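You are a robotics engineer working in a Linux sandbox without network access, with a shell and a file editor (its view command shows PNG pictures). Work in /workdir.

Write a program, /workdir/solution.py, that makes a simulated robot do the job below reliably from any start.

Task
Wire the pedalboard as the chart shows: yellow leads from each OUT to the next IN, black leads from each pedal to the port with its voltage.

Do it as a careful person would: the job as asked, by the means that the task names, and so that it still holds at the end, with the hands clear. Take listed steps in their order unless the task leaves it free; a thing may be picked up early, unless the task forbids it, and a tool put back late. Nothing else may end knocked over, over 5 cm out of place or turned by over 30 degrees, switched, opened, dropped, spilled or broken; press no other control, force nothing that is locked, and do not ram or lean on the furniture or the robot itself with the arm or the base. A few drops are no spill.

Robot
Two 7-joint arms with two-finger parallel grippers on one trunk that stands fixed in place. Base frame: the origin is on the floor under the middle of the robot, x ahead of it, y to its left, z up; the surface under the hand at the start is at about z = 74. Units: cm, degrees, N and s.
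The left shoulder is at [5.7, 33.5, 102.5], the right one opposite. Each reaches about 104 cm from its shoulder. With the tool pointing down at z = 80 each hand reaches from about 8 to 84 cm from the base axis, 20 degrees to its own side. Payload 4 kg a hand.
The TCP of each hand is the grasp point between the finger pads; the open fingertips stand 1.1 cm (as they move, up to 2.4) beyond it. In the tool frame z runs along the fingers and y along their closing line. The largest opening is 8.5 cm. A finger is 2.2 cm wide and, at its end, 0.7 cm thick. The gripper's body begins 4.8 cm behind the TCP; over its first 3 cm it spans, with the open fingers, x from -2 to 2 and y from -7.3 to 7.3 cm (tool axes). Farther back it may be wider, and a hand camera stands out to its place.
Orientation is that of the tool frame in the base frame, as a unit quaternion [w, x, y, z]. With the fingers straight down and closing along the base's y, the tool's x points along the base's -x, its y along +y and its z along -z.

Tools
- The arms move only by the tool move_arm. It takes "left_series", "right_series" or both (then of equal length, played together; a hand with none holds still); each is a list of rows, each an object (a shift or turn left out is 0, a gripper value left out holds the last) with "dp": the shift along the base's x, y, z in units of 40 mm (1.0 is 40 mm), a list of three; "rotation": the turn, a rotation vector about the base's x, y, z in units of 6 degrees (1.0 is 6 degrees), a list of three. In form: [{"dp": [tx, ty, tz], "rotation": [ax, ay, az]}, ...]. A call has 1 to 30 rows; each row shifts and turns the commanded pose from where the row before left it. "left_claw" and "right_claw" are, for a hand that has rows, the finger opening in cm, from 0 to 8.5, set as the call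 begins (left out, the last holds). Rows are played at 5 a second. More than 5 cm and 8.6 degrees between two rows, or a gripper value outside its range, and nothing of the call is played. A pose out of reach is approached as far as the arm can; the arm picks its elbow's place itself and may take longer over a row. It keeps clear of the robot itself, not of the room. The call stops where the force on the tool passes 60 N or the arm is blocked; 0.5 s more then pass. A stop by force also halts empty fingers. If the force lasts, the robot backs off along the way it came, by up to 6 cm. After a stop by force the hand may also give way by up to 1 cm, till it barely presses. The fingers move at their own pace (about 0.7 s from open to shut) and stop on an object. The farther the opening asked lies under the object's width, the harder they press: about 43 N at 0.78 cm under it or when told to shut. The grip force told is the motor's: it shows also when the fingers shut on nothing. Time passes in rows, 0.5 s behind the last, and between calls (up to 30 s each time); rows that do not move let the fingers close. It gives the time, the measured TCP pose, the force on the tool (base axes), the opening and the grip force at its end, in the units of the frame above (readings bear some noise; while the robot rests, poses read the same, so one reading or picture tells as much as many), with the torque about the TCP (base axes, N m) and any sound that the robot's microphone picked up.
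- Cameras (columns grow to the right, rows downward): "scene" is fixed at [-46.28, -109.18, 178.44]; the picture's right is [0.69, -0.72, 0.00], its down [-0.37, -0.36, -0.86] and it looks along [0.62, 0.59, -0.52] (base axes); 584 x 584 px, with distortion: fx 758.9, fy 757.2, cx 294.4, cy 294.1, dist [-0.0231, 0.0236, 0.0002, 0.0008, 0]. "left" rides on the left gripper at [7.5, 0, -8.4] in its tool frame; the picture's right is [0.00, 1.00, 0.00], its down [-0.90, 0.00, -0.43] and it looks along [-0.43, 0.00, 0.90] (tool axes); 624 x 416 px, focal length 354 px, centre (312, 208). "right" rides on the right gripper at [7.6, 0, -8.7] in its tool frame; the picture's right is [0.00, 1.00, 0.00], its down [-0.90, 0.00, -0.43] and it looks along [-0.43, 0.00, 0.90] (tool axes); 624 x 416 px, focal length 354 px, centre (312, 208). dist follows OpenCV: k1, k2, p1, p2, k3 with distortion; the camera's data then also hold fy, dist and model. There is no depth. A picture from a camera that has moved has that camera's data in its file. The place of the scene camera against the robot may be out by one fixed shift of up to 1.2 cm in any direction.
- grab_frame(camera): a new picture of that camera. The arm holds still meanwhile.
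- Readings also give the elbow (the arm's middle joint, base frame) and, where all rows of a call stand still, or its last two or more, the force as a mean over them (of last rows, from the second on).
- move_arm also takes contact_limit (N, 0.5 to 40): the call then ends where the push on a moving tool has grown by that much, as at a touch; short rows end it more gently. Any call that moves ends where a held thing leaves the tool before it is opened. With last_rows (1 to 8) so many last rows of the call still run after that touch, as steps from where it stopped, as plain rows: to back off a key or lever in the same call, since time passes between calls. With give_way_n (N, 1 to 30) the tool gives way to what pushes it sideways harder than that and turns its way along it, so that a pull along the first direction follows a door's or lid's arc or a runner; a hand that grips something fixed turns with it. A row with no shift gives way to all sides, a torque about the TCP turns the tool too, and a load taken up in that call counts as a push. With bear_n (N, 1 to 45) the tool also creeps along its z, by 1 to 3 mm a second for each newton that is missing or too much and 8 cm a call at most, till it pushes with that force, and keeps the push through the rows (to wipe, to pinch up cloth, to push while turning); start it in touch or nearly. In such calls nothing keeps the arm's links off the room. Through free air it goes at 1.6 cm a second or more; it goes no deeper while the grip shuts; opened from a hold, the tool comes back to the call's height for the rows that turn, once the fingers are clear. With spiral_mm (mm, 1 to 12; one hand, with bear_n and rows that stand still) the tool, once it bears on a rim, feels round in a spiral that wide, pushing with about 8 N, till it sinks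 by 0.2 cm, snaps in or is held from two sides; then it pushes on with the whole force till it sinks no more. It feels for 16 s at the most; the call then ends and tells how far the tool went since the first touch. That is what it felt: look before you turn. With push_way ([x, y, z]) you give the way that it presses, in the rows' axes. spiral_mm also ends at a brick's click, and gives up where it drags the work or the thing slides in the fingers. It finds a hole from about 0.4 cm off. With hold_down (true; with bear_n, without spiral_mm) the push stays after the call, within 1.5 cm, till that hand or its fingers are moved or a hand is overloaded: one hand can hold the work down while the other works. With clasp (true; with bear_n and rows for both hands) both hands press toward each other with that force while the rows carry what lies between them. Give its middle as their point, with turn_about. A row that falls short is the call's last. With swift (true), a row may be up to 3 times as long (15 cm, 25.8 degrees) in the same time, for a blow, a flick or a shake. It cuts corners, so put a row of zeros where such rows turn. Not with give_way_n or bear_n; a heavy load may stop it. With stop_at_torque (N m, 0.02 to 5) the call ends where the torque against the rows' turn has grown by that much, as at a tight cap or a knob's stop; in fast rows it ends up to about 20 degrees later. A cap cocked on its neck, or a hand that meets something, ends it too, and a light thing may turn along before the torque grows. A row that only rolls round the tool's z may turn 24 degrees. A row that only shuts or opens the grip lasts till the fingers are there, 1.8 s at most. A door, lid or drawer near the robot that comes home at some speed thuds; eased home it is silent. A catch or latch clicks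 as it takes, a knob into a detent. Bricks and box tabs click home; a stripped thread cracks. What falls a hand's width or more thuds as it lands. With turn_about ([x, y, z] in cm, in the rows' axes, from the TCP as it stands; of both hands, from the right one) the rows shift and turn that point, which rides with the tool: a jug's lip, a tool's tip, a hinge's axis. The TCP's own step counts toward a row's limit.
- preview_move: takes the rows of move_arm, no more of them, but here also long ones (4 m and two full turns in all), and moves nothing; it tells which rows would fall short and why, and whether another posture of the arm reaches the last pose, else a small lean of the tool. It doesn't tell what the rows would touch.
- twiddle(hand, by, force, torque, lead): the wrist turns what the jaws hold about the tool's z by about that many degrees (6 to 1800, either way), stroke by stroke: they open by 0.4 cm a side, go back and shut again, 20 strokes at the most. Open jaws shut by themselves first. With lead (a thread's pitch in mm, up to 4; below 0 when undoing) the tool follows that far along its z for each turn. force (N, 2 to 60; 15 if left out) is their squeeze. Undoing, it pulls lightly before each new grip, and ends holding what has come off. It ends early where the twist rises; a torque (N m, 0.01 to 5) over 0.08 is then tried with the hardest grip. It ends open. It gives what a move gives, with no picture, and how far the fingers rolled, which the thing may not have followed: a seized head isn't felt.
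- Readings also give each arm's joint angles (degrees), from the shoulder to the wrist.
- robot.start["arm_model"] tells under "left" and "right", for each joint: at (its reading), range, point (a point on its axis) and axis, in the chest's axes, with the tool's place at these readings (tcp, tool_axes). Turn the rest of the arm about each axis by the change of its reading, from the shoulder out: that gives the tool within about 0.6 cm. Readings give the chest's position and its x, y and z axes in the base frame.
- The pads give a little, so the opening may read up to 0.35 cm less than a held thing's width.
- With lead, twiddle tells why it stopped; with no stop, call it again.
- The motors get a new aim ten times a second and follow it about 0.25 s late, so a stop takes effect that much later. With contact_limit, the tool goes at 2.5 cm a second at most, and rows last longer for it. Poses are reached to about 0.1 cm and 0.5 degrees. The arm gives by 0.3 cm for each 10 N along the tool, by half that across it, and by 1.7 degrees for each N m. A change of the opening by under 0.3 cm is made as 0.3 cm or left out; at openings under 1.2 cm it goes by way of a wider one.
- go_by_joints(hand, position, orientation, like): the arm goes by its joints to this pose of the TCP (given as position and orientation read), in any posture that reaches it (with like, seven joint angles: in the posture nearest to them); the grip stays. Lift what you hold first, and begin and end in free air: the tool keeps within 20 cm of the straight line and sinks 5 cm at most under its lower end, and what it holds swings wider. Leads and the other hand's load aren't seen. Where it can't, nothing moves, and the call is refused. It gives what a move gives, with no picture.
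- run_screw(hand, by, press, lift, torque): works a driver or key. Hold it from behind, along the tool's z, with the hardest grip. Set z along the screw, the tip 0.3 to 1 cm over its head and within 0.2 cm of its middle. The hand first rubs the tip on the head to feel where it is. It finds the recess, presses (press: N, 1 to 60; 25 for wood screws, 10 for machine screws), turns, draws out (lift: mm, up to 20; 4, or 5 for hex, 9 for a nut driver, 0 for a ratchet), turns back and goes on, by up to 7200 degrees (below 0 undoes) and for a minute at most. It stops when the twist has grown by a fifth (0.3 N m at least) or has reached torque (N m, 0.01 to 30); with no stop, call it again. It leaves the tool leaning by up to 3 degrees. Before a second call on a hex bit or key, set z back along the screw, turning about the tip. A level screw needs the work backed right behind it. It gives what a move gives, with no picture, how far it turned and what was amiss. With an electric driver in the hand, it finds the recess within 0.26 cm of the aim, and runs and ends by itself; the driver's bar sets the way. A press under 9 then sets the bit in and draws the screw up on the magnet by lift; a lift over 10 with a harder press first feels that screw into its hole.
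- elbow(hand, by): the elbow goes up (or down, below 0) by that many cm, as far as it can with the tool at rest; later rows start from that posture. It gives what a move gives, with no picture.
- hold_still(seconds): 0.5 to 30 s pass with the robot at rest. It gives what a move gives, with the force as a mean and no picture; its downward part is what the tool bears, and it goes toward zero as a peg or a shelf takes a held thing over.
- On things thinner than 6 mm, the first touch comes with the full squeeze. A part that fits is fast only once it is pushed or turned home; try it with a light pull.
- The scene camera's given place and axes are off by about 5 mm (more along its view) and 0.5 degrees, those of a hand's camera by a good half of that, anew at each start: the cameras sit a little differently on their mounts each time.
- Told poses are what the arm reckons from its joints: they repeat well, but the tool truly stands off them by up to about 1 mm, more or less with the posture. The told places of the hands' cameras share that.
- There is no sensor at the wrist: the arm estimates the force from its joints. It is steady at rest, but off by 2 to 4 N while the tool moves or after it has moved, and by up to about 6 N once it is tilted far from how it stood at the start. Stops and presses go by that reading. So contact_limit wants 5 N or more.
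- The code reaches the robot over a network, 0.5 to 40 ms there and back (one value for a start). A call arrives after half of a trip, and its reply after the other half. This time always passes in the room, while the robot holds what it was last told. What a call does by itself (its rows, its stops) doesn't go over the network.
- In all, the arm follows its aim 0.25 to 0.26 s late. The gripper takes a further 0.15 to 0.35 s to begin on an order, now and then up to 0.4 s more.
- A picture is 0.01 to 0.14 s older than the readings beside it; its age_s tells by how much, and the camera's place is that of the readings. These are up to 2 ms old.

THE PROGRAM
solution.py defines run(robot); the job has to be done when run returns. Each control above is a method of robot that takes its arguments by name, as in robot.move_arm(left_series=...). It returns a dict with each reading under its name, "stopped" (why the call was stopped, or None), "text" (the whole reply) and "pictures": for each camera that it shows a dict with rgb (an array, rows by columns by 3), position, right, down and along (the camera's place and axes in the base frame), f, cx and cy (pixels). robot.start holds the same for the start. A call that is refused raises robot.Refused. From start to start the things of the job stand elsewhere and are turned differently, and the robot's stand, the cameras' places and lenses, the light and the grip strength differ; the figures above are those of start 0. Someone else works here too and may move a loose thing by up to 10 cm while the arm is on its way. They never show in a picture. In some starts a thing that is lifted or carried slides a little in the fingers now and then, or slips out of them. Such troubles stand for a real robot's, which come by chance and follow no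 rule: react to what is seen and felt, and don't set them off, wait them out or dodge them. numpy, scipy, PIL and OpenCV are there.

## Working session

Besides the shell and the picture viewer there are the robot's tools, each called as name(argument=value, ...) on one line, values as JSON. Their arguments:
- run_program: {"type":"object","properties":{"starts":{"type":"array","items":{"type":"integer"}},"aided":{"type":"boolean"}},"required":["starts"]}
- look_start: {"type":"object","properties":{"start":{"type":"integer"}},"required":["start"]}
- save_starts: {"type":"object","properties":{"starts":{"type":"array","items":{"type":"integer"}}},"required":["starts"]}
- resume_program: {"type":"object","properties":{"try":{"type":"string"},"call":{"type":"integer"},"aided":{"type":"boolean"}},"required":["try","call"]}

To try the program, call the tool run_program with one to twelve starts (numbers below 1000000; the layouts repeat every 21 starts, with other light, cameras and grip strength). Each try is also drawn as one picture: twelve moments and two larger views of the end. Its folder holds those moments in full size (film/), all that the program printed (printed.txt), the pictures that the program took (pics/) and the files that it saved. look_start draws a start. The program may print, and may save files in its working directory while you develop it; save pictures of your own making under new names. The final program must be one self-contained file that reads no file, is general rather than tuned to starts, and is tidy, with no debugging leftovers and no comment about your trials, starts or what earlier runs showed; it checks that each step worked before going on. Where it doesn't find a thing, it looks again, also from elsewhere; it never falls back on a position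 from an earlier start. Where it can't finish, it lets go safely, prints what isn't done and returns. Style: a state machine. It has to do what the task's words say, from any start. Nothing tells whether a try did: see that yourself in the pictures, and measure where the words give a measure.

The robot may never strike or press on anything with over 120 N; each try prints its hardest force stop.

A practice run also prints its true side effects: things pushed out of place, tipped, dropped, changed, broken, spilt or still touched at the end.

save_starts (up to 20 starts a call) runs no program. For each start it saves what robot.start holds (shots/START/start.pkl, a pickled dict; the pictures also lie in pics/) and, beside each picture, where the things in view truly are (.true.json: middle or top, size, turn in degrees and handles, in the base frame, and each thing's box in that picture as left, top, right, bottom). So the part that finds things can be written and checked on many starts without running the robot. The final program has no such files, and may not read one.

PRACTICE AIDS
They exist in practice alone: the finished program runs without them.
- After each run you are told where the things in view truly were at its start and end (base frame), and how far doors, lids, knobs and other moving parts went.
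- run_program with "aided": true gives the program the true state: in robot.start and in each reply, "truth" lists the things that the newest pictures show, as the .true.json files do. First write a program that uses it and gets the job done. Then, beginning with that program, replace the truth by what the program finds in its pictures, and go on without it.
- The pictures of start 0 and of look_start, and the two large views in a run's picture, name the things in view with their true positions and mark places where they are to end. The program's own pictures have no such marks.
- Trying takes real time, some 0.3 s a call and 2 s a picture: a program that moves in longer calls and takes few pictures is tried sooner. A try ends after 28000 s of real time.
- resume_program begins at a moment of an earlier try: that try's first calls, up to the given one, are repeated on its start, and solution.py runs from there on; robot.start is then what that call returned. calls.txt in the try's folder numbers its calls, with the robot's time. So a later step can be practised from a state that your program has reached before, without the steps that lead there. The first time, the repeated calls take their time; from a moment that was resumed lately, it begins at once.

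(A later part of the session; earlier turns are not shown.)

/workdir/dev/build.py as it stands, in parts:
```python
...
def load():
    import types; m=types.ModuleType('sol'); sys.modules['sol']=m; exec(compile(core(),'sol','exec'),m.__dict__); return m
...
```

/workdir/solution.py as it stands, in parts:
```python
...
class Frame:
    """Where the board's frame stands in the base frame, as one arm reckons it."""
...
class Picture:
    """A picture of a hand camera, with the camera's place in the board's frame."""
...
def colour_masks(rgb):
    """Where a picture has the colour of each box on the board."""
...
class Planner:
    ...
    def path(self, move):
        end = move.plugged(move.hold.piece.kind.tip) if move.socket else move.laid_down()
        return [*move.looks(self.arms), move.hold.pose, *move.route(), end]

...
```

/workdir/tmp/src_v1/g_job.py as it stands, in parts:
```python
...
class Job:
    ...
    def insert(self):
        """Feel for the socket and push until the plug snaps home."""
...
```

```bash
cd /workdir; cat src/g_job.py
```

```text
# ---------------------------------------------------------------- the job

class State(Enum):
    POSTURE = auto()
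    FIND_BOARD = auto()
    READ_SOCKETS = auto()
    READ_CHART = auto()
    SURVEY = auto()
    PLAN = auto()
    LOOK = auto()
    GRASP = auto()
    CARRY = auto()
    AIM = auto()
    ENTER = auto()
    FEEL = auto()
    SEAT = auto()
    WITHDRAW = auto()
    LAY_DOWN = auto()
    LET_GO = auto()
    UNHOOK = auto()
    INSPECT = auto()
    FINISH = auto()
    DONE = auto()


SOCKET_VIEWS = ((18, 0, 25, 32, 0), (21, -35, 25, 25, 0), (13, 0, 35, 24, 0), (14, 35, 25, 25, 0), (19, 0, 5, 28, 0),
                (16, 0, 0, 28, -18))        # how far to the hand's side, then as viewpoint takes them
MOVE_BUDGET = 70
TIDY_BUDGET = 9                     # moves for one link after which other leads are left where they lie
SNAG_BUDGET = 8
SNAG_FORCE = 14.0                   # a move with or near a cable ends at this pull
HOME_STRETCH = 1.4                  # over this last part of its way a socket holds a plug straight
HOME_WITHIN = 0.4
HOME_FORCE = 22.0
ENTERED, STAYS_IN = 0.5, 1.1        # depths at which a tip is surely past the rim, and carries its plug


class Job:
    """The state machine: each state is a method that does one step, checks it and names the next state."""

    def __init__(self, robot):
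        self.arms = Arms(robot)
        self.sockets = self.board = self.move = self.planner = None
        self.links = []
        self.plugged = {}           # for each socket with a plug in it, how far that is short of home
        self.doubtful = set()       # sockets to look at closely
        self.all_checked = False
        self.made = []              # all moves that were begun
        self.setbacks = []          # those that failed
        self.pulled = []            # sockets whose plug was taken out again
        self.tried = []             # for each round of planning, the link that it served
        self.snags = []             # the hand of each snag
        self.last_down = {}         # for each hand, its last pose among the cables

    def run(self):
        state = State.POSTURE
        while state is not State.DONE:
            state = self.step(state)

    def step(self, state):
        try:
            return getattr(self, state.name.lower())()
        except Snagged as snag:
            self.snags.append(snag.hand)
            return State.UNHOOK

    @property
    def open_links(self):
        return [link for link in self.links if any(self.plugged.get(socket) != 0.0 for socket in link.sockets)]

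    def kind_in(self, socket):
        return next(link.kind for link in self.links if socket in link.sockets)

    def plug_in(self, socket):
        return Plug.seated(self.kind_in(socket), socket, self.plugged[socket])

    def pictures_from(self, choices):
        """A picture by each hand from the first of its poses that it reaches."""
        paths = {}
        for hand, poses in choices.items():
            for pose in poses:
                if self.arms.within_reach(hand, pose):
                    paths[hand] = [pose]
                    break
        if paths and not self.arms.move(paths):
            for hand, path in paths.items():
                self.arms.move({hand: path})
        return [self.arms.picture(hand) for hand in paths]

    def set_back(self, state=State.LET_GO):
        self.setbacks.append(self.made[-1])
        return state

    # ------------------------------------------------------------ getting to know the board

    def posture(self):
        for hand in HANDS:
            self.arms.take_work_posture(hand)
        return State.FIND_BOARD

    def find_board(self):
        pictures = []
        for yaw in (0.0, 35.0, -30.0, 70.0):
            pictures += self.pictures_from({hand: [Pose(np.array([42.0, SIDE[hand] * 24.0, 38.0]), SIDE[hand] * yaw, 22.0)]
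                                            for hand in HANDS})
            frame = rough_board(pictures)
            if frame:
                self.arms.frames = {hand: Frame(frame.origin + ROUGH_TABLE_Z * UP, frame.yaw) for hand in HANDS}
                return State.READ_SOCKETS
        return State.FINISH

    def read_sockets(self):
        """Look at the boxes' fronts from several sides, which also calibrates the cameras."""
        pictures = []
        for shift in (0.0, -6.0, 6.0):
            for v, yaw, tilt, distance, below in SOCKET_VIEWS:
                pictures += self.pictures_from({hand: [
                    viewpoint(np.array([0.0, SIDE[hand] * v + 2.0 + shift, SOCKET_H]), yaw, tilt + more / 2, distance + more, below)
                    for more in (0, 4, 8, 12)] for hand in HANDS})
            calibrate(self.arms, pictures)
            self.sockets = name_sockets(calibrate(self.arms, pictures))
            if self.sockets:
                self.board = Board(self.sockets)
                return State.READ_CHART
        return State.FINISH

    def read_chart(self):
        for aside, distance in ((12.0, 48.0), (4.0, 55.0), (20.0, 44.0)):
            for picture in self.pictures_from({hand: [
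                    viewpoint(np.array([25.0, self.board.middle + SIDE[hand] * aside, 12.0]), -SIDE[hand] * 10.0, 34.0,
                              distance + more, below=9.0) for more in (0, 10)] for hand in HANDS}):
                chain = chart_row(picture)
                if chain and chain[-1] == AMP:
                    self.links = list_links(self.sockets, chain)
                    return State.SURVEY
        return State.FINISH

    # ------------------------------------------------------------ seeing and deciding

    def survey(self):
        """Trace all leads from above, and from other places too while one is unclear."""
        pictures, views = [], []
        for shift in (0.0, 9.0, -12.0):
            new = self.pictures_from({hand: [Pose(np.array([u, self.board.middle + v + shift, 41.0]), 0.0, tilt)
                                             for u, tilt in ((-25.0, 8.0), (-30.0, 12.0), (-36.0, 17.0), (-43.0, 22.0))]
                                      for hand, v in (("left", 19.0), ("right", -27.0))})
            pictures += new
            if not self.board.edges_known and not self.board.find_edges(pictures):
                continue
            views += [TopView(picture, self.board, (self.board.front / 2 + 4.0, picture.eye[1]),
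                              (5.0 - self.board.front / 2, 47.0)) for picture in new]
            seated = [self.plug_in(socket) for socket in self.plugged]
            leads = [lead for kind in KINDS for lead in find_leads(
                views, kind, [plug for plug in seated if plug.kind is kind], [link.sockets for link in self.links])]
            self.planner = Planner(self.arms, self.board, leads, self.made, self.setbacks)
            if self.is_as_expected(leads):
                break
        return State.PLAN if views else State.FINISH

    def is_as_expected(self, leads):
        """Whether all leads were seen whole, and seated just where they were put."""
        expected = [link.sockets & set(self.plugged) for link in self.links]
        return (len(leads) == len(self.links) and all(plug.match for lead in leads for plug in lead.plugs)
                and all(sockets in [lead.sockets for lead in leads] for sockets in expected))

    def crossed_links(self):
        """Links whose sockets were seen to hold plugs of two different leads."""
        whole = [lead for lead in self.planner.leads if all(plug.match for plug in lead.plugs)]
        return [link for link in self.links if sum(bool(lead.sockets & link.sockets) for lead in whole) == 2]

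    def proposals(self):
        """Moves, the most urgent first: put right what is in the sockets, then bring on the open links."""
        for socket, short in self.plugged.items():
            if short:
                stuck = sum(move.hold.piece.socket == socket for move in self.setbacks) > 1 + 2 * self.pulled.count(socket)
                yield from self.planner.ranked(self.planner.in_socket(socket, pull_out=stuck), 6)
        for link in self.crossed_links():
            socket = [socket for socket in self.plugged if socket in link.sockets][-1]
            if self.pulled.count(socket) < 2:
                yield from self.planner.ranked(self.planner.in_socket(socket, pull_out=True), 6)
        links = self.open_links
        for first, link in enumerate(links):
            yield from self.planner.moves(links[first:], tidy=self.tried.count(link) <= TIDY_BUDGET)

    def plan(self):
        """Take the first proposal that the arms can follow; when there is none, check every socket once more."""
        self.tried.append(next(iter(self.open_links), None))
        if len(self.tried) > MOVE_BUDGET:
            return State.FINISH
        for move in self.proposals():
            hand, idle = move.hold.hand, other(move.hold.hand)
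            if self.arms.prepare({hand: self.planner.path(move), idle: [self.arms.rest(idle)]}):
                self.move, self.all_checked = move, False
                self.made.append(move)
                return State.LOOK
        if self.all_checked:
            return State.FINISH
        self.doubtful, self.all_checked = {socket for link in self.links for socket in link.sockets}, True
        return State.INSPECT

    # ------------------------------------------------------------ one move

    def look(self):
        """Measure a loose piece from two places; it may have been moved meanwhile."""
        hand, piece = self.move.hold.hand, self.move.hold.piece
        alongs = np.arange(-2.4, 2.5, 0.3) if isinstance(piece, Plug) else [0.0]
        views, sightings = [], []
        for index in range(2):
            paths = {hand: [self.move.holding(piece=piece).looks(self.arms)[index]], other(hand): [self.arms.rest(other(hand))]}
            if not self.arms.move(paths, **{hand + "_claw": self.move.hold.opening}):
                return self.set_back()
            if not piece.socket:
                views.append(TopView(self.arms.picture(hand), self.board, piece.middle, (9.0, 9.0), cell=0.06))
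                piece = views[-1].search(piece, alongs, np.arange(-3.0, 3.1, 0.2), range(-24, 25, 8))
                sightings.append(piece)
                if piece.match < 0.65:
                    return self.set_back()
        if views:
            piece = fit_piece(triangulate(views, sightings), views)
            if piece.middle[2] < piece.radius + 0.45 and piece.pitch > -8.0:
                piece = fit_piece(piece, views[1:], lying=True)
        for share in (0.0, 0.5, 1.0):
            move = self.move.holding(piece=piece, tilt=self.move.hold.tilt - share * piece.pitch * (-1 if self.move.hold.turn else 1))
            if piece.match > 0.7 and self.planner.is_clear(move, margin=0.05):
                self.move = move
                return State.GRASP
        return self.set_back()

    def grasp(self):
        """Lower the open fingers round the piece, feeling for the table, and shut them."""
        hold, arms = self.move.hold, self.arms
        arms.sounds.clear()
        if hold.piece.socket:
            self.doubtful.add(hold.piece.socket)
        over, aside = hold.pose.shifted(1.6 * UP), -self.planner.sidestep(hold) * INWARD
        if not self.follow([hold.backed_off(3.5).shifted(aside), *[over.shifted(aside)] * bool(aside.any()), over]):
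            return self.set_back()
        on_table = hold.bite < BITE
        aim = hold.pose.shifted(-0.45 * on_table * UP)
        stopped = not arms.play({hold.hand: arms.rows(hold.hand, [aim], pace=0.2)}, contact_limit=6.0)
        height = arms.pose(hold.hand).place[2]
        if height > hold.pose.place[2] + 0.25:
            return self.set_back()
        if on_table:
            arms.nudge(hold.hand, (TABLE_GAP + (0.0 if stopped else height - aim.place[2])) * UP)
        arms.grip(hold.hand, 0.0)
        return State.CARRY if self.is_held() else self.set_back()

    def is_held(self):
        width = 2 * self.move.hold.piece.radius
        return max(width - 0.3, 0.04) < self.arms.opening(self.move.hold.hand) < width + 0.2

    def follow(self, path):
        """Take the working hand along a path; False if something held it back."""
        return self.arms.move({self.move.hold.hand: path}, pace=2.5, contact_limit=SNAG_FORCE)

    def carry(self):
        hold = self.move.hold
        if hold.piece.socket and self.move.socket:
            return State.SEAT
        if hold.piece.socket:
            self.pulled.append(hold.piece.socket)
            if not self.back_out(hold.piece.socket):
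                return self.set_back()
        arrived = self.follow(self.move.route())
        if not self.is_held():
            return self.set_back()
        if arrived:
            return State.AIM if self.move.socket else State.LAY_DOWN
        here = hold.held(self.arms.pose(hold.hand))
        place = here.middle + min(gap(hold.piece.middle, here.middle), 4.0) * unit(lifted(hold.piece.middle - here.middle, 0.0))
        self.move = Move(hold, [(place + min(-9.0 - place[0], 0.0) * INWARD, wrap(here.yaw, hold.piece.yaw))])
        self.follow(self.move.route()[-1:])
        return self.set_back(State.LAY_DOWN)

    def aim(self):
        """See where the plug sits in the fingers now, and bring its tip before the socket's mouth."""
        hold, arms = self.move.hold, self.arms
        self.move = self.move.holding(slide=slide_of(hold.held(arms.pose(hold.hand)), arms.picture(hold.hand)))
        self.doubtful.add(self.move.socket)
        arrived = arms.move({hold.hand: [self.move.plugged(-0.6)]}, pace=0.6)
        return State.ENTER if arrived and self.is_held() else State.WITHDRAW

    def tip(self):
        """Where the held plug's tip is; its u is its depth in the socket."""
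        return self.move.hold.riding(self.move.hold.piece.tip, self.arms.pose(self.move.hold.hand))

    def push(self, depth, force):
        """Push the plug to a depth against a force at most, and ease off again."""
        arms, hand = self.arms, self.move.hold.hand
        way, start = depth + ARM_GIVE * force - self.tip()[0], arms.pose(hand).place[0]
        if way > 0.0 and arms.nudge(hand, way * INWARD, math.ceil(way / 0.25), contact_limit=force):
            arms.nudge(hand, (arms.pose(hand).place[0] - start - way) * INWARD)

    def rock(self, sway, force):
        """Rock the plug about its tip while pushing, which frees one that is wedged."""
        hold, tip, pose = self.move.hold, self.tip(), self.arms.pose(self.move.hold.hand)
        leans = [replace(pose, yaw=pose.yaw + 1.5 * aside, tilt=pose.tilt + sway * up)
                 for aside, up in ((0, -1), (1, -0.5), (1, 0.5), (0, 1), (-1, 0.5), (-1, -0.5), (0, -1), (0, 0))]
        self.arms.press(hold.hand, force, [hold.placing(hold.piece.tip, tip, lean) for lean in leans])

    def back_out(self, socket):
        """Draw the held plug straight back from a socket; False if it stays in."""
        for _ in range(3):
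            way = self.tip()[0] + STANDOFF
            if way < 0.4:
                self.plugged.pop(socket, None)
                return True
            self.arms.nudge(self.move.hold.hand, -way * INWARD, math.ceil(way / 0.4), contact_limit=30.0)
        return False

    def enter(self):
        """Push the tip into the socket's mouth; a power plug's is so short that only the snap tells it is in."""
        if self.move.hold.piece.kind is PATCH:
            self.push(ENTERED + 0.4, 10.0)
            return State.SEAT if self.tip()[0] > ENTERED else State.FEEL
        self.push(POWER.tip, HOME_FORCE)
        if self.arms.heard("snap"):
            return self.seated()
        return State.FEEL if sum(move.socket == self.move.socket for move in self.setbacks) > 2 else State.WITHDRAW

    def feel(self):
        """Feel round for the mouth with a tip that has met the rim."""
        self.arms.press(self.move.hold.hand, 9.0, spiral_mm=4.5)
        return State.SEAT if self.is_held() and ("sank" in self.arms.stop or self.tip()[0] > ENTERED) else State.WITHDRAW

    def seat(self):
        """Push until the plug snaps home; a long tip gently where it could wedge, and rocking it where it sticks."""
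        socket, kind = self.move.socket, self.move.hold.piece.kind
        straight = kind.tip - HOME_STRETCH
        for sway in (0.0, 2.5, 4.5, 6.5) if kind is PATCH else (0.0,):
            if sway:
                self.rock(*((sway, 11.0) if self.tip()[0] < straight else (2.5, 18.0)))
            if self.tip()[0] < straight:
                self.push(straight, 14.0)
            if self.tip()[0] > straight - 0.1:
                self.push(kind.tip, HOME_FORCE)
            if self.arms.heard("snap"):
                return self.seated()
            if not self.is_held():
                break
        if kind is POWER or self.tip()[0] < STAYS_IN:
            return State.WITHDRAW
        self.plugged[socket] = float(np.clip(kind.tip - self.tip()[0], HOME_WITHIN, kind.tip))
        return self.set_back()

    def seated(self):
        self.plugged[self.move.socket] = 0.0
        return State.LET_GO

    def withdraw(self):
        """Take a plug that did not go in back to a free place on the table."""
        self.arms.ease_off(self.move.hold.hand)
        if not (self.back_out(self.move.socket) and self.is_held()):
            return self.set_back()
        _, self.move = self.planner.withdrawal(self.move.hold, self.move.socket)
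        self.follow(self.move.route()[1:])
        return self.set_back(State.LAY_DOWN)

    def lay_down(self):
        hold = self.move.hold
        pose = self.arms.pose(hold.hand)
        self.follow([pose.shifted((LAY_H - hold.held(pose).middle[2]) * UP)])
        return State.LET_GO

    def let_go(self):
        hold, arms = self.move.hold, self.arms
        arms.ease_off(hold.hand)
        if arms.opening(hold.hand) < hold.opening - 0.3:
            arms.grip(hold.hand, hold.opening - 0.1)
        pose = self.last_down[hold.hand] = arms.pose(hold.hand)
        self.follow([pose.shifted(3.0 * UP - 0.4 * INWARD), pose.shifted(13.0 * UP - 3.0 * INWARD)])
        if arms.stop:
            raise Snagged(hold.hand)
        if arms.heard("pop"):
            self.doubtful.update(self.plugged)
        return State.INSPECT if self.doubtful else State.SURVEY

    def unhook(self):
        """Free a hand that has caught a cable: give the cable slack, open wide and leave it to one side."""
        hand = self.snags[-1]
        if hand not in self.last_down or len(self.snags) > SNAG_BUDGET:
            return State.FINISH
        (u, v, _), yaw = self.last_down[hand].place, self.last_down[hand].yaw
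        low = Pose(np.array([min(u, -10.0), v, 8.0]), yaw)
        way = heading(wrap(2.0 * yaw) / 2.0) * (-5.0 if len(self.snags) % 2 else 3.0)
        self.doubtful.update(self.plugged)
        self.arms.move({hand: [low]}, pace=2.0, contact_limit=25.0)
        self.arms.grip(hand, 7.0)
        self.arms.move({hand: [low.shifted(way), low.shifted(way).at_height(28.0)]}, contact_limit=SNAG_FORCE)
        if self.arms.stop:
            raise Snagged(hand)
        return self.set_back(State.INSPECT if self.doubtful else State.SURVEY)

    def inspect(self):
        """Look closely at a doubtful socket: is it empty, or how far is its plug in?"""
        socket = max(self.doubtful, key=lambda socket: socket.v)
        self.doubtful.remove(socket)
        hand = min(HANDS, key=lambda hand: self.planner.strain(hand, 20.0, socket)
                   + 0.02 * np.linalg.norm(self.arms.pose(hand).place - socket.mouth))
        snapped, shorts, hole = self.plugged.pop(socket, None) == 0.0, [], False
        for aside in (0.0, 6.0, -6.0):
            poses = [viewpoint(socket.mouth - 1.5 * INWARD, 0.0, tilt, 24.0, below=10.0).shifted(aside * LEFTWARD)
                     for tilt in (12.0, 20.0, 28.0, 36.0)]
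            pose = next((pose for pose in poses if self.arms.within_reach(hand, pose)), poses[-1])
            self.arms.move({hand: [pose], other(hand): [self.arms.rest(other(hand))]})
            picture = self.arms.picture(hand)
            hole |= any(abs(sighting.v - socket.v) < 0.4 for sighting in sight_sockets(picture))
            match, short = plug_in(TopView(picture, self.board, socket.mouth - 4.0 * INWARD, (7.0, 9.0), cell=0.06),
                                   self.kind_in(socket), socket)
            shorts += [short] * bool(match > 0.85)
            if len(shorts) > (hole or not snapped) or (hole and not shorts and match < 0.6):
                break
        if len(shorts) > hole:          # two views tell a plug that is part way in from one that lies under the socket
            short = float(np.mean(shorts))
            self.plugged[socket] = 0.0 if snapped and short < HOME_WITHIN else max(short, 0.2)
        elif snapped and not hole:
            self.plugged[socket] = 0.0
        return State.INSPECT if self.doubtful else State.SURVEY

    def finish(self):
        if len(self.snags) <= SNAG_BUDGET:
            self.arms.move({hand: [self.arms.rest(hand)] for hand in HANDS})
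        if not self.links:
            print("Not done: the board, its sockets or the chart could not be read; nothing was wired.")
        for link in self.open_links:
            print(f"Not done: {link}.")
        for link in self.crossed_links() if self.planner else []:
            print(f"Not done: {link}; these sockets hold different leads.")
        return State.DONE


def run(robot):
    Job(robot).run()
```

```bash
cd /workdir; cat runs/021_start84/printed.txt; ls runs/021_start84 runs/021_start84/pics; cat runs/021_start84/calls.txt | cut -c1-200; cat dev/spy.py
```

```text
Not done: the board, its sockets or the chart could not be read; nothing was wired.
moves 0 setbacks 0 plugged 0 open 0 sim 46 wall 81
runs/021_start84:
calls.txt
film
film.png
log.txt
p000.pkl
p001.pkl
p002.pkl
p003.pkl
p004.pkl
p005.pkl
p006.pkl
p007.pkl
p008.pkl
p009.pkl
p010.pkl
p011.pkl
p012.pkl
p013.pkl
p014.pkl
p015.pkl
p016.pkl
p017.pkl
p018.pkl
p019.pkl
pics
printed.txt
solution.py

runs/021_start84/pics:
000_left.json
000_left.png
000_right.json
000_right.png
000_scene.json
000_scene.png
006_left.json
006_left.png
007_right.json
007_right.png
009_left.json
009_left.png
010_right.json
010_right.png
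013_left.json
013_left.png
014_right.json
014_right.png
016_left.json
016_left.png
017_right.json
017_right.png
019_left.json
019_left.png
020_right.json
020_right.png
023_left.json
023_left.png
024_right.json
024_right.png
026_left.json
026_left.png
027_right.json
027_right.png
030_left.json
030_left.png
031_right.json
031_right.png
033_left.json
033_left.png
034_right.json
034_right.png
036_left.json
036_left.png
037_right.json
037_right.png
1 11.6 s go_by_joints
2 24.3 s go_by_joints
3 25.8 s move_arm
4 25.8 s grab_frame
5 25.9 s grab_frame
6 27.9 s move_arm
7 27.9 s grab_frame
8 27.9 s grab_frame
9 29.4 s move_arm
10 29.4 s grab_frame
11 29.4 s grab_frame
12 31.5 s move_arm
13 31.5 s grab_frame
14 31.5 s grab_frame
15 33.5 s move_arm
16 33.5 s grab_frame
17 33.5 s grab_frame
18 35.2 s move_arm
19 35.2 s grab_frame
20 35.2 s grab_frame
21 36.1 s move_arm
22 36.2 s grab_frame
23 36.2 s grab_frame
24 40.6 s move_arm
25 40.6 s grab_frame
26 40.6 s grab_frame
27 41.9 s move_arm
28 41.9 s grab_frame
29 41.9 s grab_frame
30 43.6 s move_arm
31 43.6 s grab_frame
32 43.6 s grab_frame
33 46.0 s move_arm

import pickle as _pickle, time as _time, traceback as _tb
_LOG = open('log.txt', 'a', buffering=1)
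def log(*a): print(*a, file=_LOG)
np.set_printoptions(suppress=True, linewidth=250, precision=2)
class Spy:
    """Development wrapper: logs calls and saves pictures."""
    def __init__(s, robot):
        s.r = robot; s.start = robot.start; s.Refused = robot.Refused; s.n = 0; s.c = 0; s.last = dict(robot.start); s.arms = None; s.tag = ''
    def __getattr__(s, name):
        def call(**kw):
            try: rep = getattr(s.r, name)(**kw)
            except s.Refused as e: log('   REFUSED', name, str(e)[:200]); s.c += 1; raise
            s.c += 1
            if name == 'preview_move':
                if 'fall short' in rep['text']: log('   #%d preview:' % s.c, rep['text'][:230].replace('\n', ' '))
                return rep
            s.last.update(rep)
            if name == 'grab_frame':
                cam = kw['camera']; d = dict(rep['pictures'][cam]); d.update(cam=cam, tag=s.tag, call=s.c, truth=rep.get('truth'), reading={k: v for k, v in s.last.items() if k.startswith(('left_', 'right_'))})
                if s.arms and cam != 'scene':
                    f = s.arms.frames[cam]; d.update(frame=(f.origin.copy(), f.yaw), mount=s.arms.mounts[cam].copy())
                _pickle.dump(d, open('p%03d.pkl' % s.n, 'wb')); log('   #%d pic %d %s %s' % (s.c, s.n, cam, s.tag), [l for l in rep['text'].split('\n') if l.startswith('heard')] or ''); s.n += 1
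                return rep
            out = '   #%d t=%.1f %s' % (s.c, rep['time'], name[:4])
            for h in HANDS:
                if h + '_series' in kw or kw.get('hand') == h:
                    w, x, y, z = rep[h + '_orientation']; f = s.arms.frames[h]
                    p = Pose.of(f.local(rep[h + '_position']), f.axes @ Rotation.from_quat([x, y, z, w]).as_matrix())
                    out += ' %s%s %s op%.2f F%s q%s' % (h[0], p.place.round(2), p.angles.round().astype(int), rep[h + '_opening'], np.round(np.array(rep[h + '_force']) @ f.axes.T).astype(int), np.round(rep[h + '_joint angles']).astype(int))
            extra = [l for l in rep['text'].split('\n') if 'joints allow' not in l and not l.startswith(('left_', 'right_', 'chest', 'time', 'stopped', 'stops so far'))]
            log('   ' + ' '.join(out.split()).replace('[ ', '['), {k: v for k, v in kw.items() if k in ('contact_limit', 'bear_n', 'by')} or '', ('STOP ' + rep['stopped'])[:150] if rep['stopped'] else '', extra or '')
            return rep
        return call
def _pc(p): return '%s(%s y%.0f p%.0f m%.2f)' % (type(p).__name__ if not getattr(p, 'socket', None) else str(p.socket), ' '.join('%.2f' % x for x in p.middle), p.yaw, p.pitch, p.match)
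def _mv(m): return '%s %s %s tilt%.0f turn%.0f roll%.0f -> %s %s' % (m.hold.hand, m.hold.piece.kind.name, _pc(m.hold.piece), m.hold.tilt, m.hold.turn, m.hold.roll, m.socket or 'lay', ' '.join('(%.0f %.0f y%.0f)' % (p[0], p[1], y) for p, y in m.stations))
def _dump(job):
    P = lambda p: dict(kind=p.kind.name, middle=p.middle, yaw=p.yaw, pitch=p.pitch, match=p.match, socket=p.socket and (p.socket.box, p.socket.label))
    return dict(sockets={k: (s.label, s.v) for k, s in job.sockets.items()} if job.sockets else None, edges=job.board and (job.board.front, job.board.left, job.board.right), plugged={(s.box, s.label): float(x) for s, x in job.plugged.items()},
                leads=job.planner and [dict(plugs=[P(p) for p in l.plugs], course=l.course) for l in job.planner.leads], frames={h: (f.origin, f.yaw) for h, f in job.arms.frames.items()}, mounts=job.arms.mounts,
                arm_model=job.arms.robot.start['arm_model'], chest=job.arms.robot.start['chest position'], n=job.arms.robot.n, call=job.arms.robot.c, tried=[l and job.links.index(l) for l in job.tried])
class DevJob(Job):
    surveys = 0
    def step(self, state):
        spy = self.arms.robot; spy.tag = state.name; nb = len(self.setbacks); t = _time.process_time()
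        if (_time.time() - T0 > DEV_LIMIT or len(self.made) > 45) and state is State.PLAN: log('TIME LIMIT'); print('DEV TIME LIMIT'); return State.FINISH
        nxt = super().step(state)
        log('%s -> %s cpu %.1f %s' % (state.name, nxt.name, _time.process_time() - t, 'SETBACK' if len(self.setbacks) > nb else ''))
        if state is State.READ_SOCKETS and self.sockets: log('sockets', [(s.label, round(float(s.v), 2)) for s in self.sockets.values()], self.arms.frames, self.arms.mounts)
        if state is State.SURVEY and self.planner:
            log('S%d edges %s ok=%s' % (self.surveys, np.round([self.board.front, self.board.left, self.board.right], 1), self.is_as_expected(self.planner.leads)))
            for l in self.planner.leads:
                if len(l.sockets) < 2: log('     ', l.kind.name, *map(_pc, l.plugs))
            _pickle.dump(_dump(self), open('s%03d.pkl' % self.surveys, 'wb')); self.surveys += 1
        if state is State.PLAN and nxt is State.LOOK: log('MOVE %d' % len(self.tried), _mv(self.move))
        if state is State.INSPECT: log('   plugged', {str(s): round(float(x), 2) for s, x in self.plugged.items() if x}, len(self.plugged))
        if state is State.AIM: log('   slide %.2f' % self.move.hold.slide)
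        if state in (State.ENTER, State.FEEL, State.SEAT): log('   depth %.2f' % self.tip()[0])
        if state is State.WITHDRAW: log('   withdraw', _mv(self.move))
        if state is State.LOOK: log('   seen', _pc(self.move.hold.piece))
        return nxt
DEV_PICS, DEV_LIMIT, T0 = True, 3600, _time.time()
def run(robot):
    spy = Spy(robot); job = DevJob(spy); spy.arms = job.arms
    try: job.run()
    except Exception: log(_tb.format_exc()); print(_tb.format_exc()[-600:])
    print('moves', len(job.tried), 'setbacks', len(job.setbacks), 'plugged', len(job.plugged), 'open', len(job.open_links), 'sim %.0f' % spy.last['time'], 'wall %.0f' % (_time.time() - T0))
```

```bash
cd /workdir; cat runs/021_start84/log.txt | cut -c1-330; cat tmp/mm.py; python3 tmp/mm.py 3 0.7 021_start84:0,1,2,3,4,5,6,7,8,9,10,11
```

```text
   #1 t=11.6 go_b l[44.01 36. 32.04] [0 0 0] op8.53 F[-1 0 -2] q[-57 37 -92 91 -143 -90 -35]   
   #2 t=24.3 go_b r[43.95 -35.98 32.04] [0 0 0] op8.53 F[1 1 -3] q[-57 37 -92 91 -143 -90 -35]   
POSTURE -> FIND_BOARD cpu 0.0 
   #3 t=25.8 move l[41.97 23.95 37.93] [0 22 0] op8.53 F[-1 4 -1] q[-70 22 -116 102 -144 -73 -51] r[42.05 -24.02 37.96] [0 22 0] op8.53 F[0 0 -3] q[-70 22 -116 102 -143 -73 -51]   
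   #4 pic 0 left FIND_BOARD 
   #5 pic 1 right FIND_BOARD 
FIND_BOARD -> READ_SOCKETS cpu 0.1 
   #6 t=27.9 move l[-14.34 20.07 20. ] [0 25 0] op8.53 F[0 2 0] q[-18 34 -60 106 -118 -49 -73] r[-14.37 -15.98 20. ] [0 24 0] op8.53 F[1 -2 -1] q[-18 36 -61 105 -118 -50 -71]   
   #7 pic 2 left READ_SOCKETS 
   #8 pic 3 right READ_SOCKETS 
   #9 t=29.4 move l[-7.27 28.1 15.55] [-35 25 0] op8.53 F[0 0 0] q[-41 61 -81 97 -110 -55 -20] r[-7.24 -13.95 15.56] [-35 25 0] op8.53 F[0 -1 0] q[4 47 -44 84 -118 -66 -101]   
   #10 pic 4 left READ_SOCKETS 
   #11 pic 5 right READ_SOCKETS 
   #12 t=31.5 move l[-9.91 15.11 13.45] [0 35 0] op8.53 F[-1 1 0] q[9 36 -28 110 -94 -32 -103] r[-9.96 -10.99 13.34] [0 35 0] op8.53 F[3 -1 0] q[-1 42 -44 109 -90 -42 -102]   
   #13 pic 6 left READ_SOCKETS 
   #14 pic 7 right READ_SOCKETS 
   #15 t=33.5 move l[-7.33 10.76 15.49] [35 25 0] op8.53 F[0 2 1] q[17 48 -33 76 -126 -66 -100] r[-7.35 -17.1 15.59] [35 25 0] op8.53 F[1 1 0] q[-31 60 -78 95 -109 -54 -26]   
   #16 pic 8 left READ_SOCKETS 
   #17 pic 9 right READ_SOCKETS 
   #18 t=35.2 move l[-6.03 20.99 20.52] [0 5 0] op8.53 F[0 2 0] q[-9 50 -52 66 -140 -76 -39] r[-6.03 -16.98 20.51] [0 5 0] op8.53 F[0 0 -2] q[-12 56 -67 65 -126 -83 -45]   
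   #19 pic 10 left READ_SOCKETS 
   #20 pic 11 right READ_SOCKETS 
   #21 t=36.1 move l[-11.76 18.04 16.11] [0 0 0] op8.53 F[-1 1 2] q[-7 50 -51 75 -141 -73 -46] r[-11.75 -14. 15.95] [0 0 0] op8.53 F[2 -1 -1] q[-12 58 -68 74 -128 -80 -52]   
   #22 pic 12 left READ_SOCKETS 
   #23 pic 13 right READ_SOCKETS 
READ_SOCKETS -> READ_CHART cpu 2.8 
sockets [('IN', 28.13), ('OUT', 21.93), ('9V', 25.01), ('IN', 16.18), ('OUT', 9.98), ('12V', 13.08), ('IN', -11.44), ('OUT', -17.64), ('18V', -14.54), ('9V', 3.12), ('12V', -4.49), ('18V', -0.69), ('IN', -24.99)] {'left': Frame(origin=array([70.69, -1.74, 73.98]), yaw=np.float64(0.14383458921236877)), 'right': Frame(origin=array
   #24 t=40.6 move l[-0.67 15.88 39.73] [-10 34 0] op8.53 F[-2 1 -1] q[-10 35 -57 65 -133 -65 -34] r[-0.7 -17.28 39.89] [10 34 0] op8.53 F[2 1 -1] q[-21 42 -78 67 -119 -72 -36]   
   #25 pic 14 left READ_CHART 
   #26 pic 15 right READ_CHART 
   #27 t=41.9 move l[-6.05 8.78 44.14] [-10 34 0] op8.53 F[-2 2 1] q[1 31 -56 61 -133 -72 -40] r[-6.04 -10.2 44.18] [10 34 0] op8.53 F[1 -1 -2] q[-13 36 -77 66 -121 -77 -42]   
   #28 pic 16 left READ_CHART 
   #29 pic 17 right READ_CHART 
   #30 t=43.6 move l[2.32 23.23 37.3 ] [-10 34 0] op8.53 F[-1 1 -2] q[-19 38 -58 67 -134 -59 -27] r[2.24 -24.64 37.18] [10 34 0] op8.53 F[2 0 0] q[-29 46 -79 68 -119 -67 -29]   
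   #31 pic 18 left READ_CHART 
   #32 pic 19 right READ_CHART 
READ_CHART -> FINISH cpu 0.2 
   #33 t=46.0 move l[-28.54 45.78 36.04] [0 5 0] op8.53 F[-2 0 1] q[-77 19 -78 90 -162 -82 -2] r[-28.86 -42.25 36.09] [0 5 0] op8.53 F[0 1 0] q[-76 36 -100 90 -143 -91 -23]   
FINISH -> DONE cpu 0.0 
import sys,pickle,cv2,numpy as np
# usage: mm.py cols scale run:idx,idx ...
cols=int(sys.argv[1]); sc=float(sys.argv[2]); ims=[]
for a in sys.argv[3:]:
    run,idx=a.split(':')
    for i in idx.split(','):
        d=pickle.load(open(f'runs/{run}/p{int(i):03d}.pkl','rb')); im=np.ascontiguousarray(d['rgb'][:,:,::-1])
        if d['cam']!='scene': im=cv2.rotate(im,cv2.ROTATE_180)
        else: im=cv2.resize(im[97:486],(624,416))
        im=cv2.resize(im,None,fx=sc,fy=sc,interpolation=cv2.INTER_CUBIC if sc>1 else cv2.INTER_AREA)
        cv2.putText(im,run.split('start')[-1]+':'+i+' '+d['cam'][0]+' '+str(d.get('tag','')),(5,18),0,.55,(255,0,255),2); ims.append(im)
while len(ims)%cols: ims.append(np.zeros_like(ims[0]))
cv2.imwrite('tmp/v.png',np.vstack([np.hstack(ims[i:i+cols]) for i in range(0,len(ims),cols)]))
```

```bash
cd /workdir; python3 tmp/mm.py 3 0.9 021_start84:14,15,16,17,18,19; cp tmp/v.png tmp/v1.png
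```

```text
(no output)
```

View /workdir/tmp/v1.png

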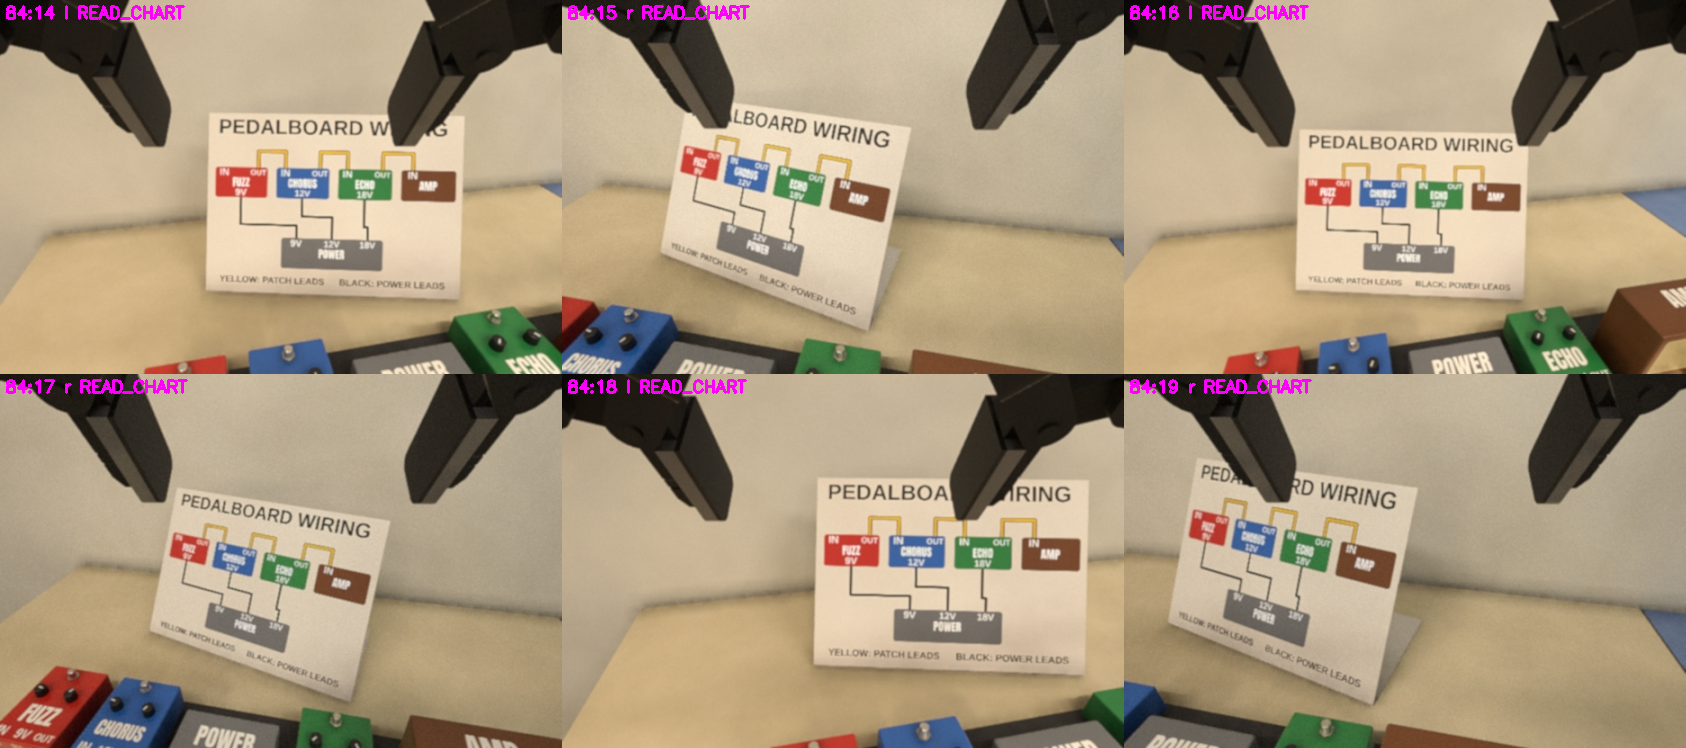

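```bash
cd /workdir; cat > tmp/t_chart.py <<'EOF'
import sys,pickle,glob,numpy as np,cv2,os
sys.path.insert(0,'/workdir')
import solution as S
def pic(d):
    r=d['reading']; h=d['cam']; w,x,y,z=r[h+'_orientation']
    tool=(np.array(r[h+'_position']),S.Rotation.from_quat([x,y,z,w]).as_matrix())
    return S.Picture(h,d,r[h+'_opening'],tool,S.Frame(*d['frame']),d['mount'])
if __name__=='__main__':
    for i in range(14,20):
        d=pickle.load(open(f'runs/021_start84/p{i:03d}.pkl','rb')); p=pic(d)
        for c,m in S.colour_masks(p.rgb).items():
            closed=cv2.morphologyEx(m.astype(np.uint8),cv2.MORPH_CLOSE,np.ones((5,5),np.uint8))
            st=cv2.connectedComponentsWithStats(closed)[2][1:]
            print(i,c,[tuple(int(x) for x in b) for b in st if b[4]>100])
    d=pickle.load(open(f'runs/021_start84/p014.pkl','rb')); im=d['rgb'][::-1,::-1].astype(float)
    for n,(x,y) in dict(red=(250,212),blue=(315,214),green=(385,215),brown=(455,216),white=(260,280),grey=(325,285)).items():
        c=im[y-2:y+3,x-2:x+3].mean((0,1)); print(n,c.round(),(c/c.sum()).round(3))
EOF
python3 tmp/t_chart.py; ls shots | wc -l; ls runs | wc -l; du -sh runs
```

```text
14 red [(372, 0, 43, 20, 686), (427, 0, 36, 11, 308), (328, 198, 55, 31, 1031)]
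14 blue [(255, 0, 91, 37, 2276), (260, 196, 20, 23, 306), (297, 197, 18, 30, 298), (278, 219, 22, 8, 175)]
14 green [(0, 0, 127, 74, 4386), (190, 195, 57, 31, 1010)]
14 brown [(369, 0, 64, 21, 191), (118, 193, 59, 32, 1381)]
15 red [(583, 45, 41, 41, 967), (450, 217, 41, 34, 649)]
15 blue [(494, 0, 130, 75, 4543), (396, 204, 19, 23, 248), (427, 211, 15, 24, 201), (410, 228, 18, 12, 144)]
15 green [(271, 0, 95, 39, 2519), (334, 188, 54, 41, 976)]
15 brown [(78, 0, 157, 27, 2188), (261, 171, 64, 46, 1643)]
16 red [(428, 0, 85, 30, 1771), (373, 188, 49, 28, 774)]
16 blue [(326, 0, 81, 44, 2344), (311, 187, 18, 20, 225), (345, 188, 16, 21, 211), (328, 207, 19, 7, 133)]
16 green [(81, 0, 122, 74, 4001), (249, 185, 50, 28, 759)]
16 brown [(0, 0, 98, 105, 6230), (423, 0, 13, 31, 109), (457, 8, 25, 19, 167), (184, 183, 53, 28, 1077)]
17 red [(500, 0, 124, 90, 4392), (394, 205, 40, 31, 563)]
17 blue [(420, 0, 124, 77, 4147), (342, 193, 18, 20, 209), (355, 200, 31, 25, 297)]
17 green [(211, 0, 84, 44, 2491), (282, 178, 52, 36, 805)]
17 brown [(0, 0, 181, 36, 3200), (589, 0, 35, 8, 139), (562, 5, 48, 17, 265), (554, 26, 23, 23, 154), (591, 28, 14, 18, 106), (499, 67, 82, 25, 245), (213, 161, 61, 42, 1353)]
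18 red [(296, 0, 44, 15, 509), (350, 0, 38, 7, 140), (273, 203, 58, 33, 1154)]
18 blue [(169, 0, 101, 34, 2167), (200, 202, 22, 24, 368), (240, 203, 19, 31, 331), (218, 225, 25, 10, 205)]
18 green [(0, 22, 46, 45, 1397), (126, 200, 61, 34, 1162)]
18 brown [(49, 198, 63, 35, 1604)]
19 red [(510, 227, 41, 35, 665)]
19 blue [(577, 22, 47, 51, 1461), (457, 213, 19, 25, 270), (470, 221, 33, 30, 375)]
19 green [(349, 0, 108, 39, 2724), (396, 197, 53, 43, 1026)]
19 brown [(183, 0, 156, 26, 2124), (323, 179, 64, 49, 1760)]
red [207.  61.  49.] [0.65 0.19 0.15]
blue [ 66. 104. 163.] [0.2  0.31 0.49]
green [ 66. 135.  72.] [0.24 0.49 0.26]
brown [124.  75.  48.] [0.5  0.3  0.19]
white [245. 221. 191.] [0.37 0.34 0.29]
grey [125. 116. 107.] [0.36 0.33 0.31]
21
83
14G	runs
```

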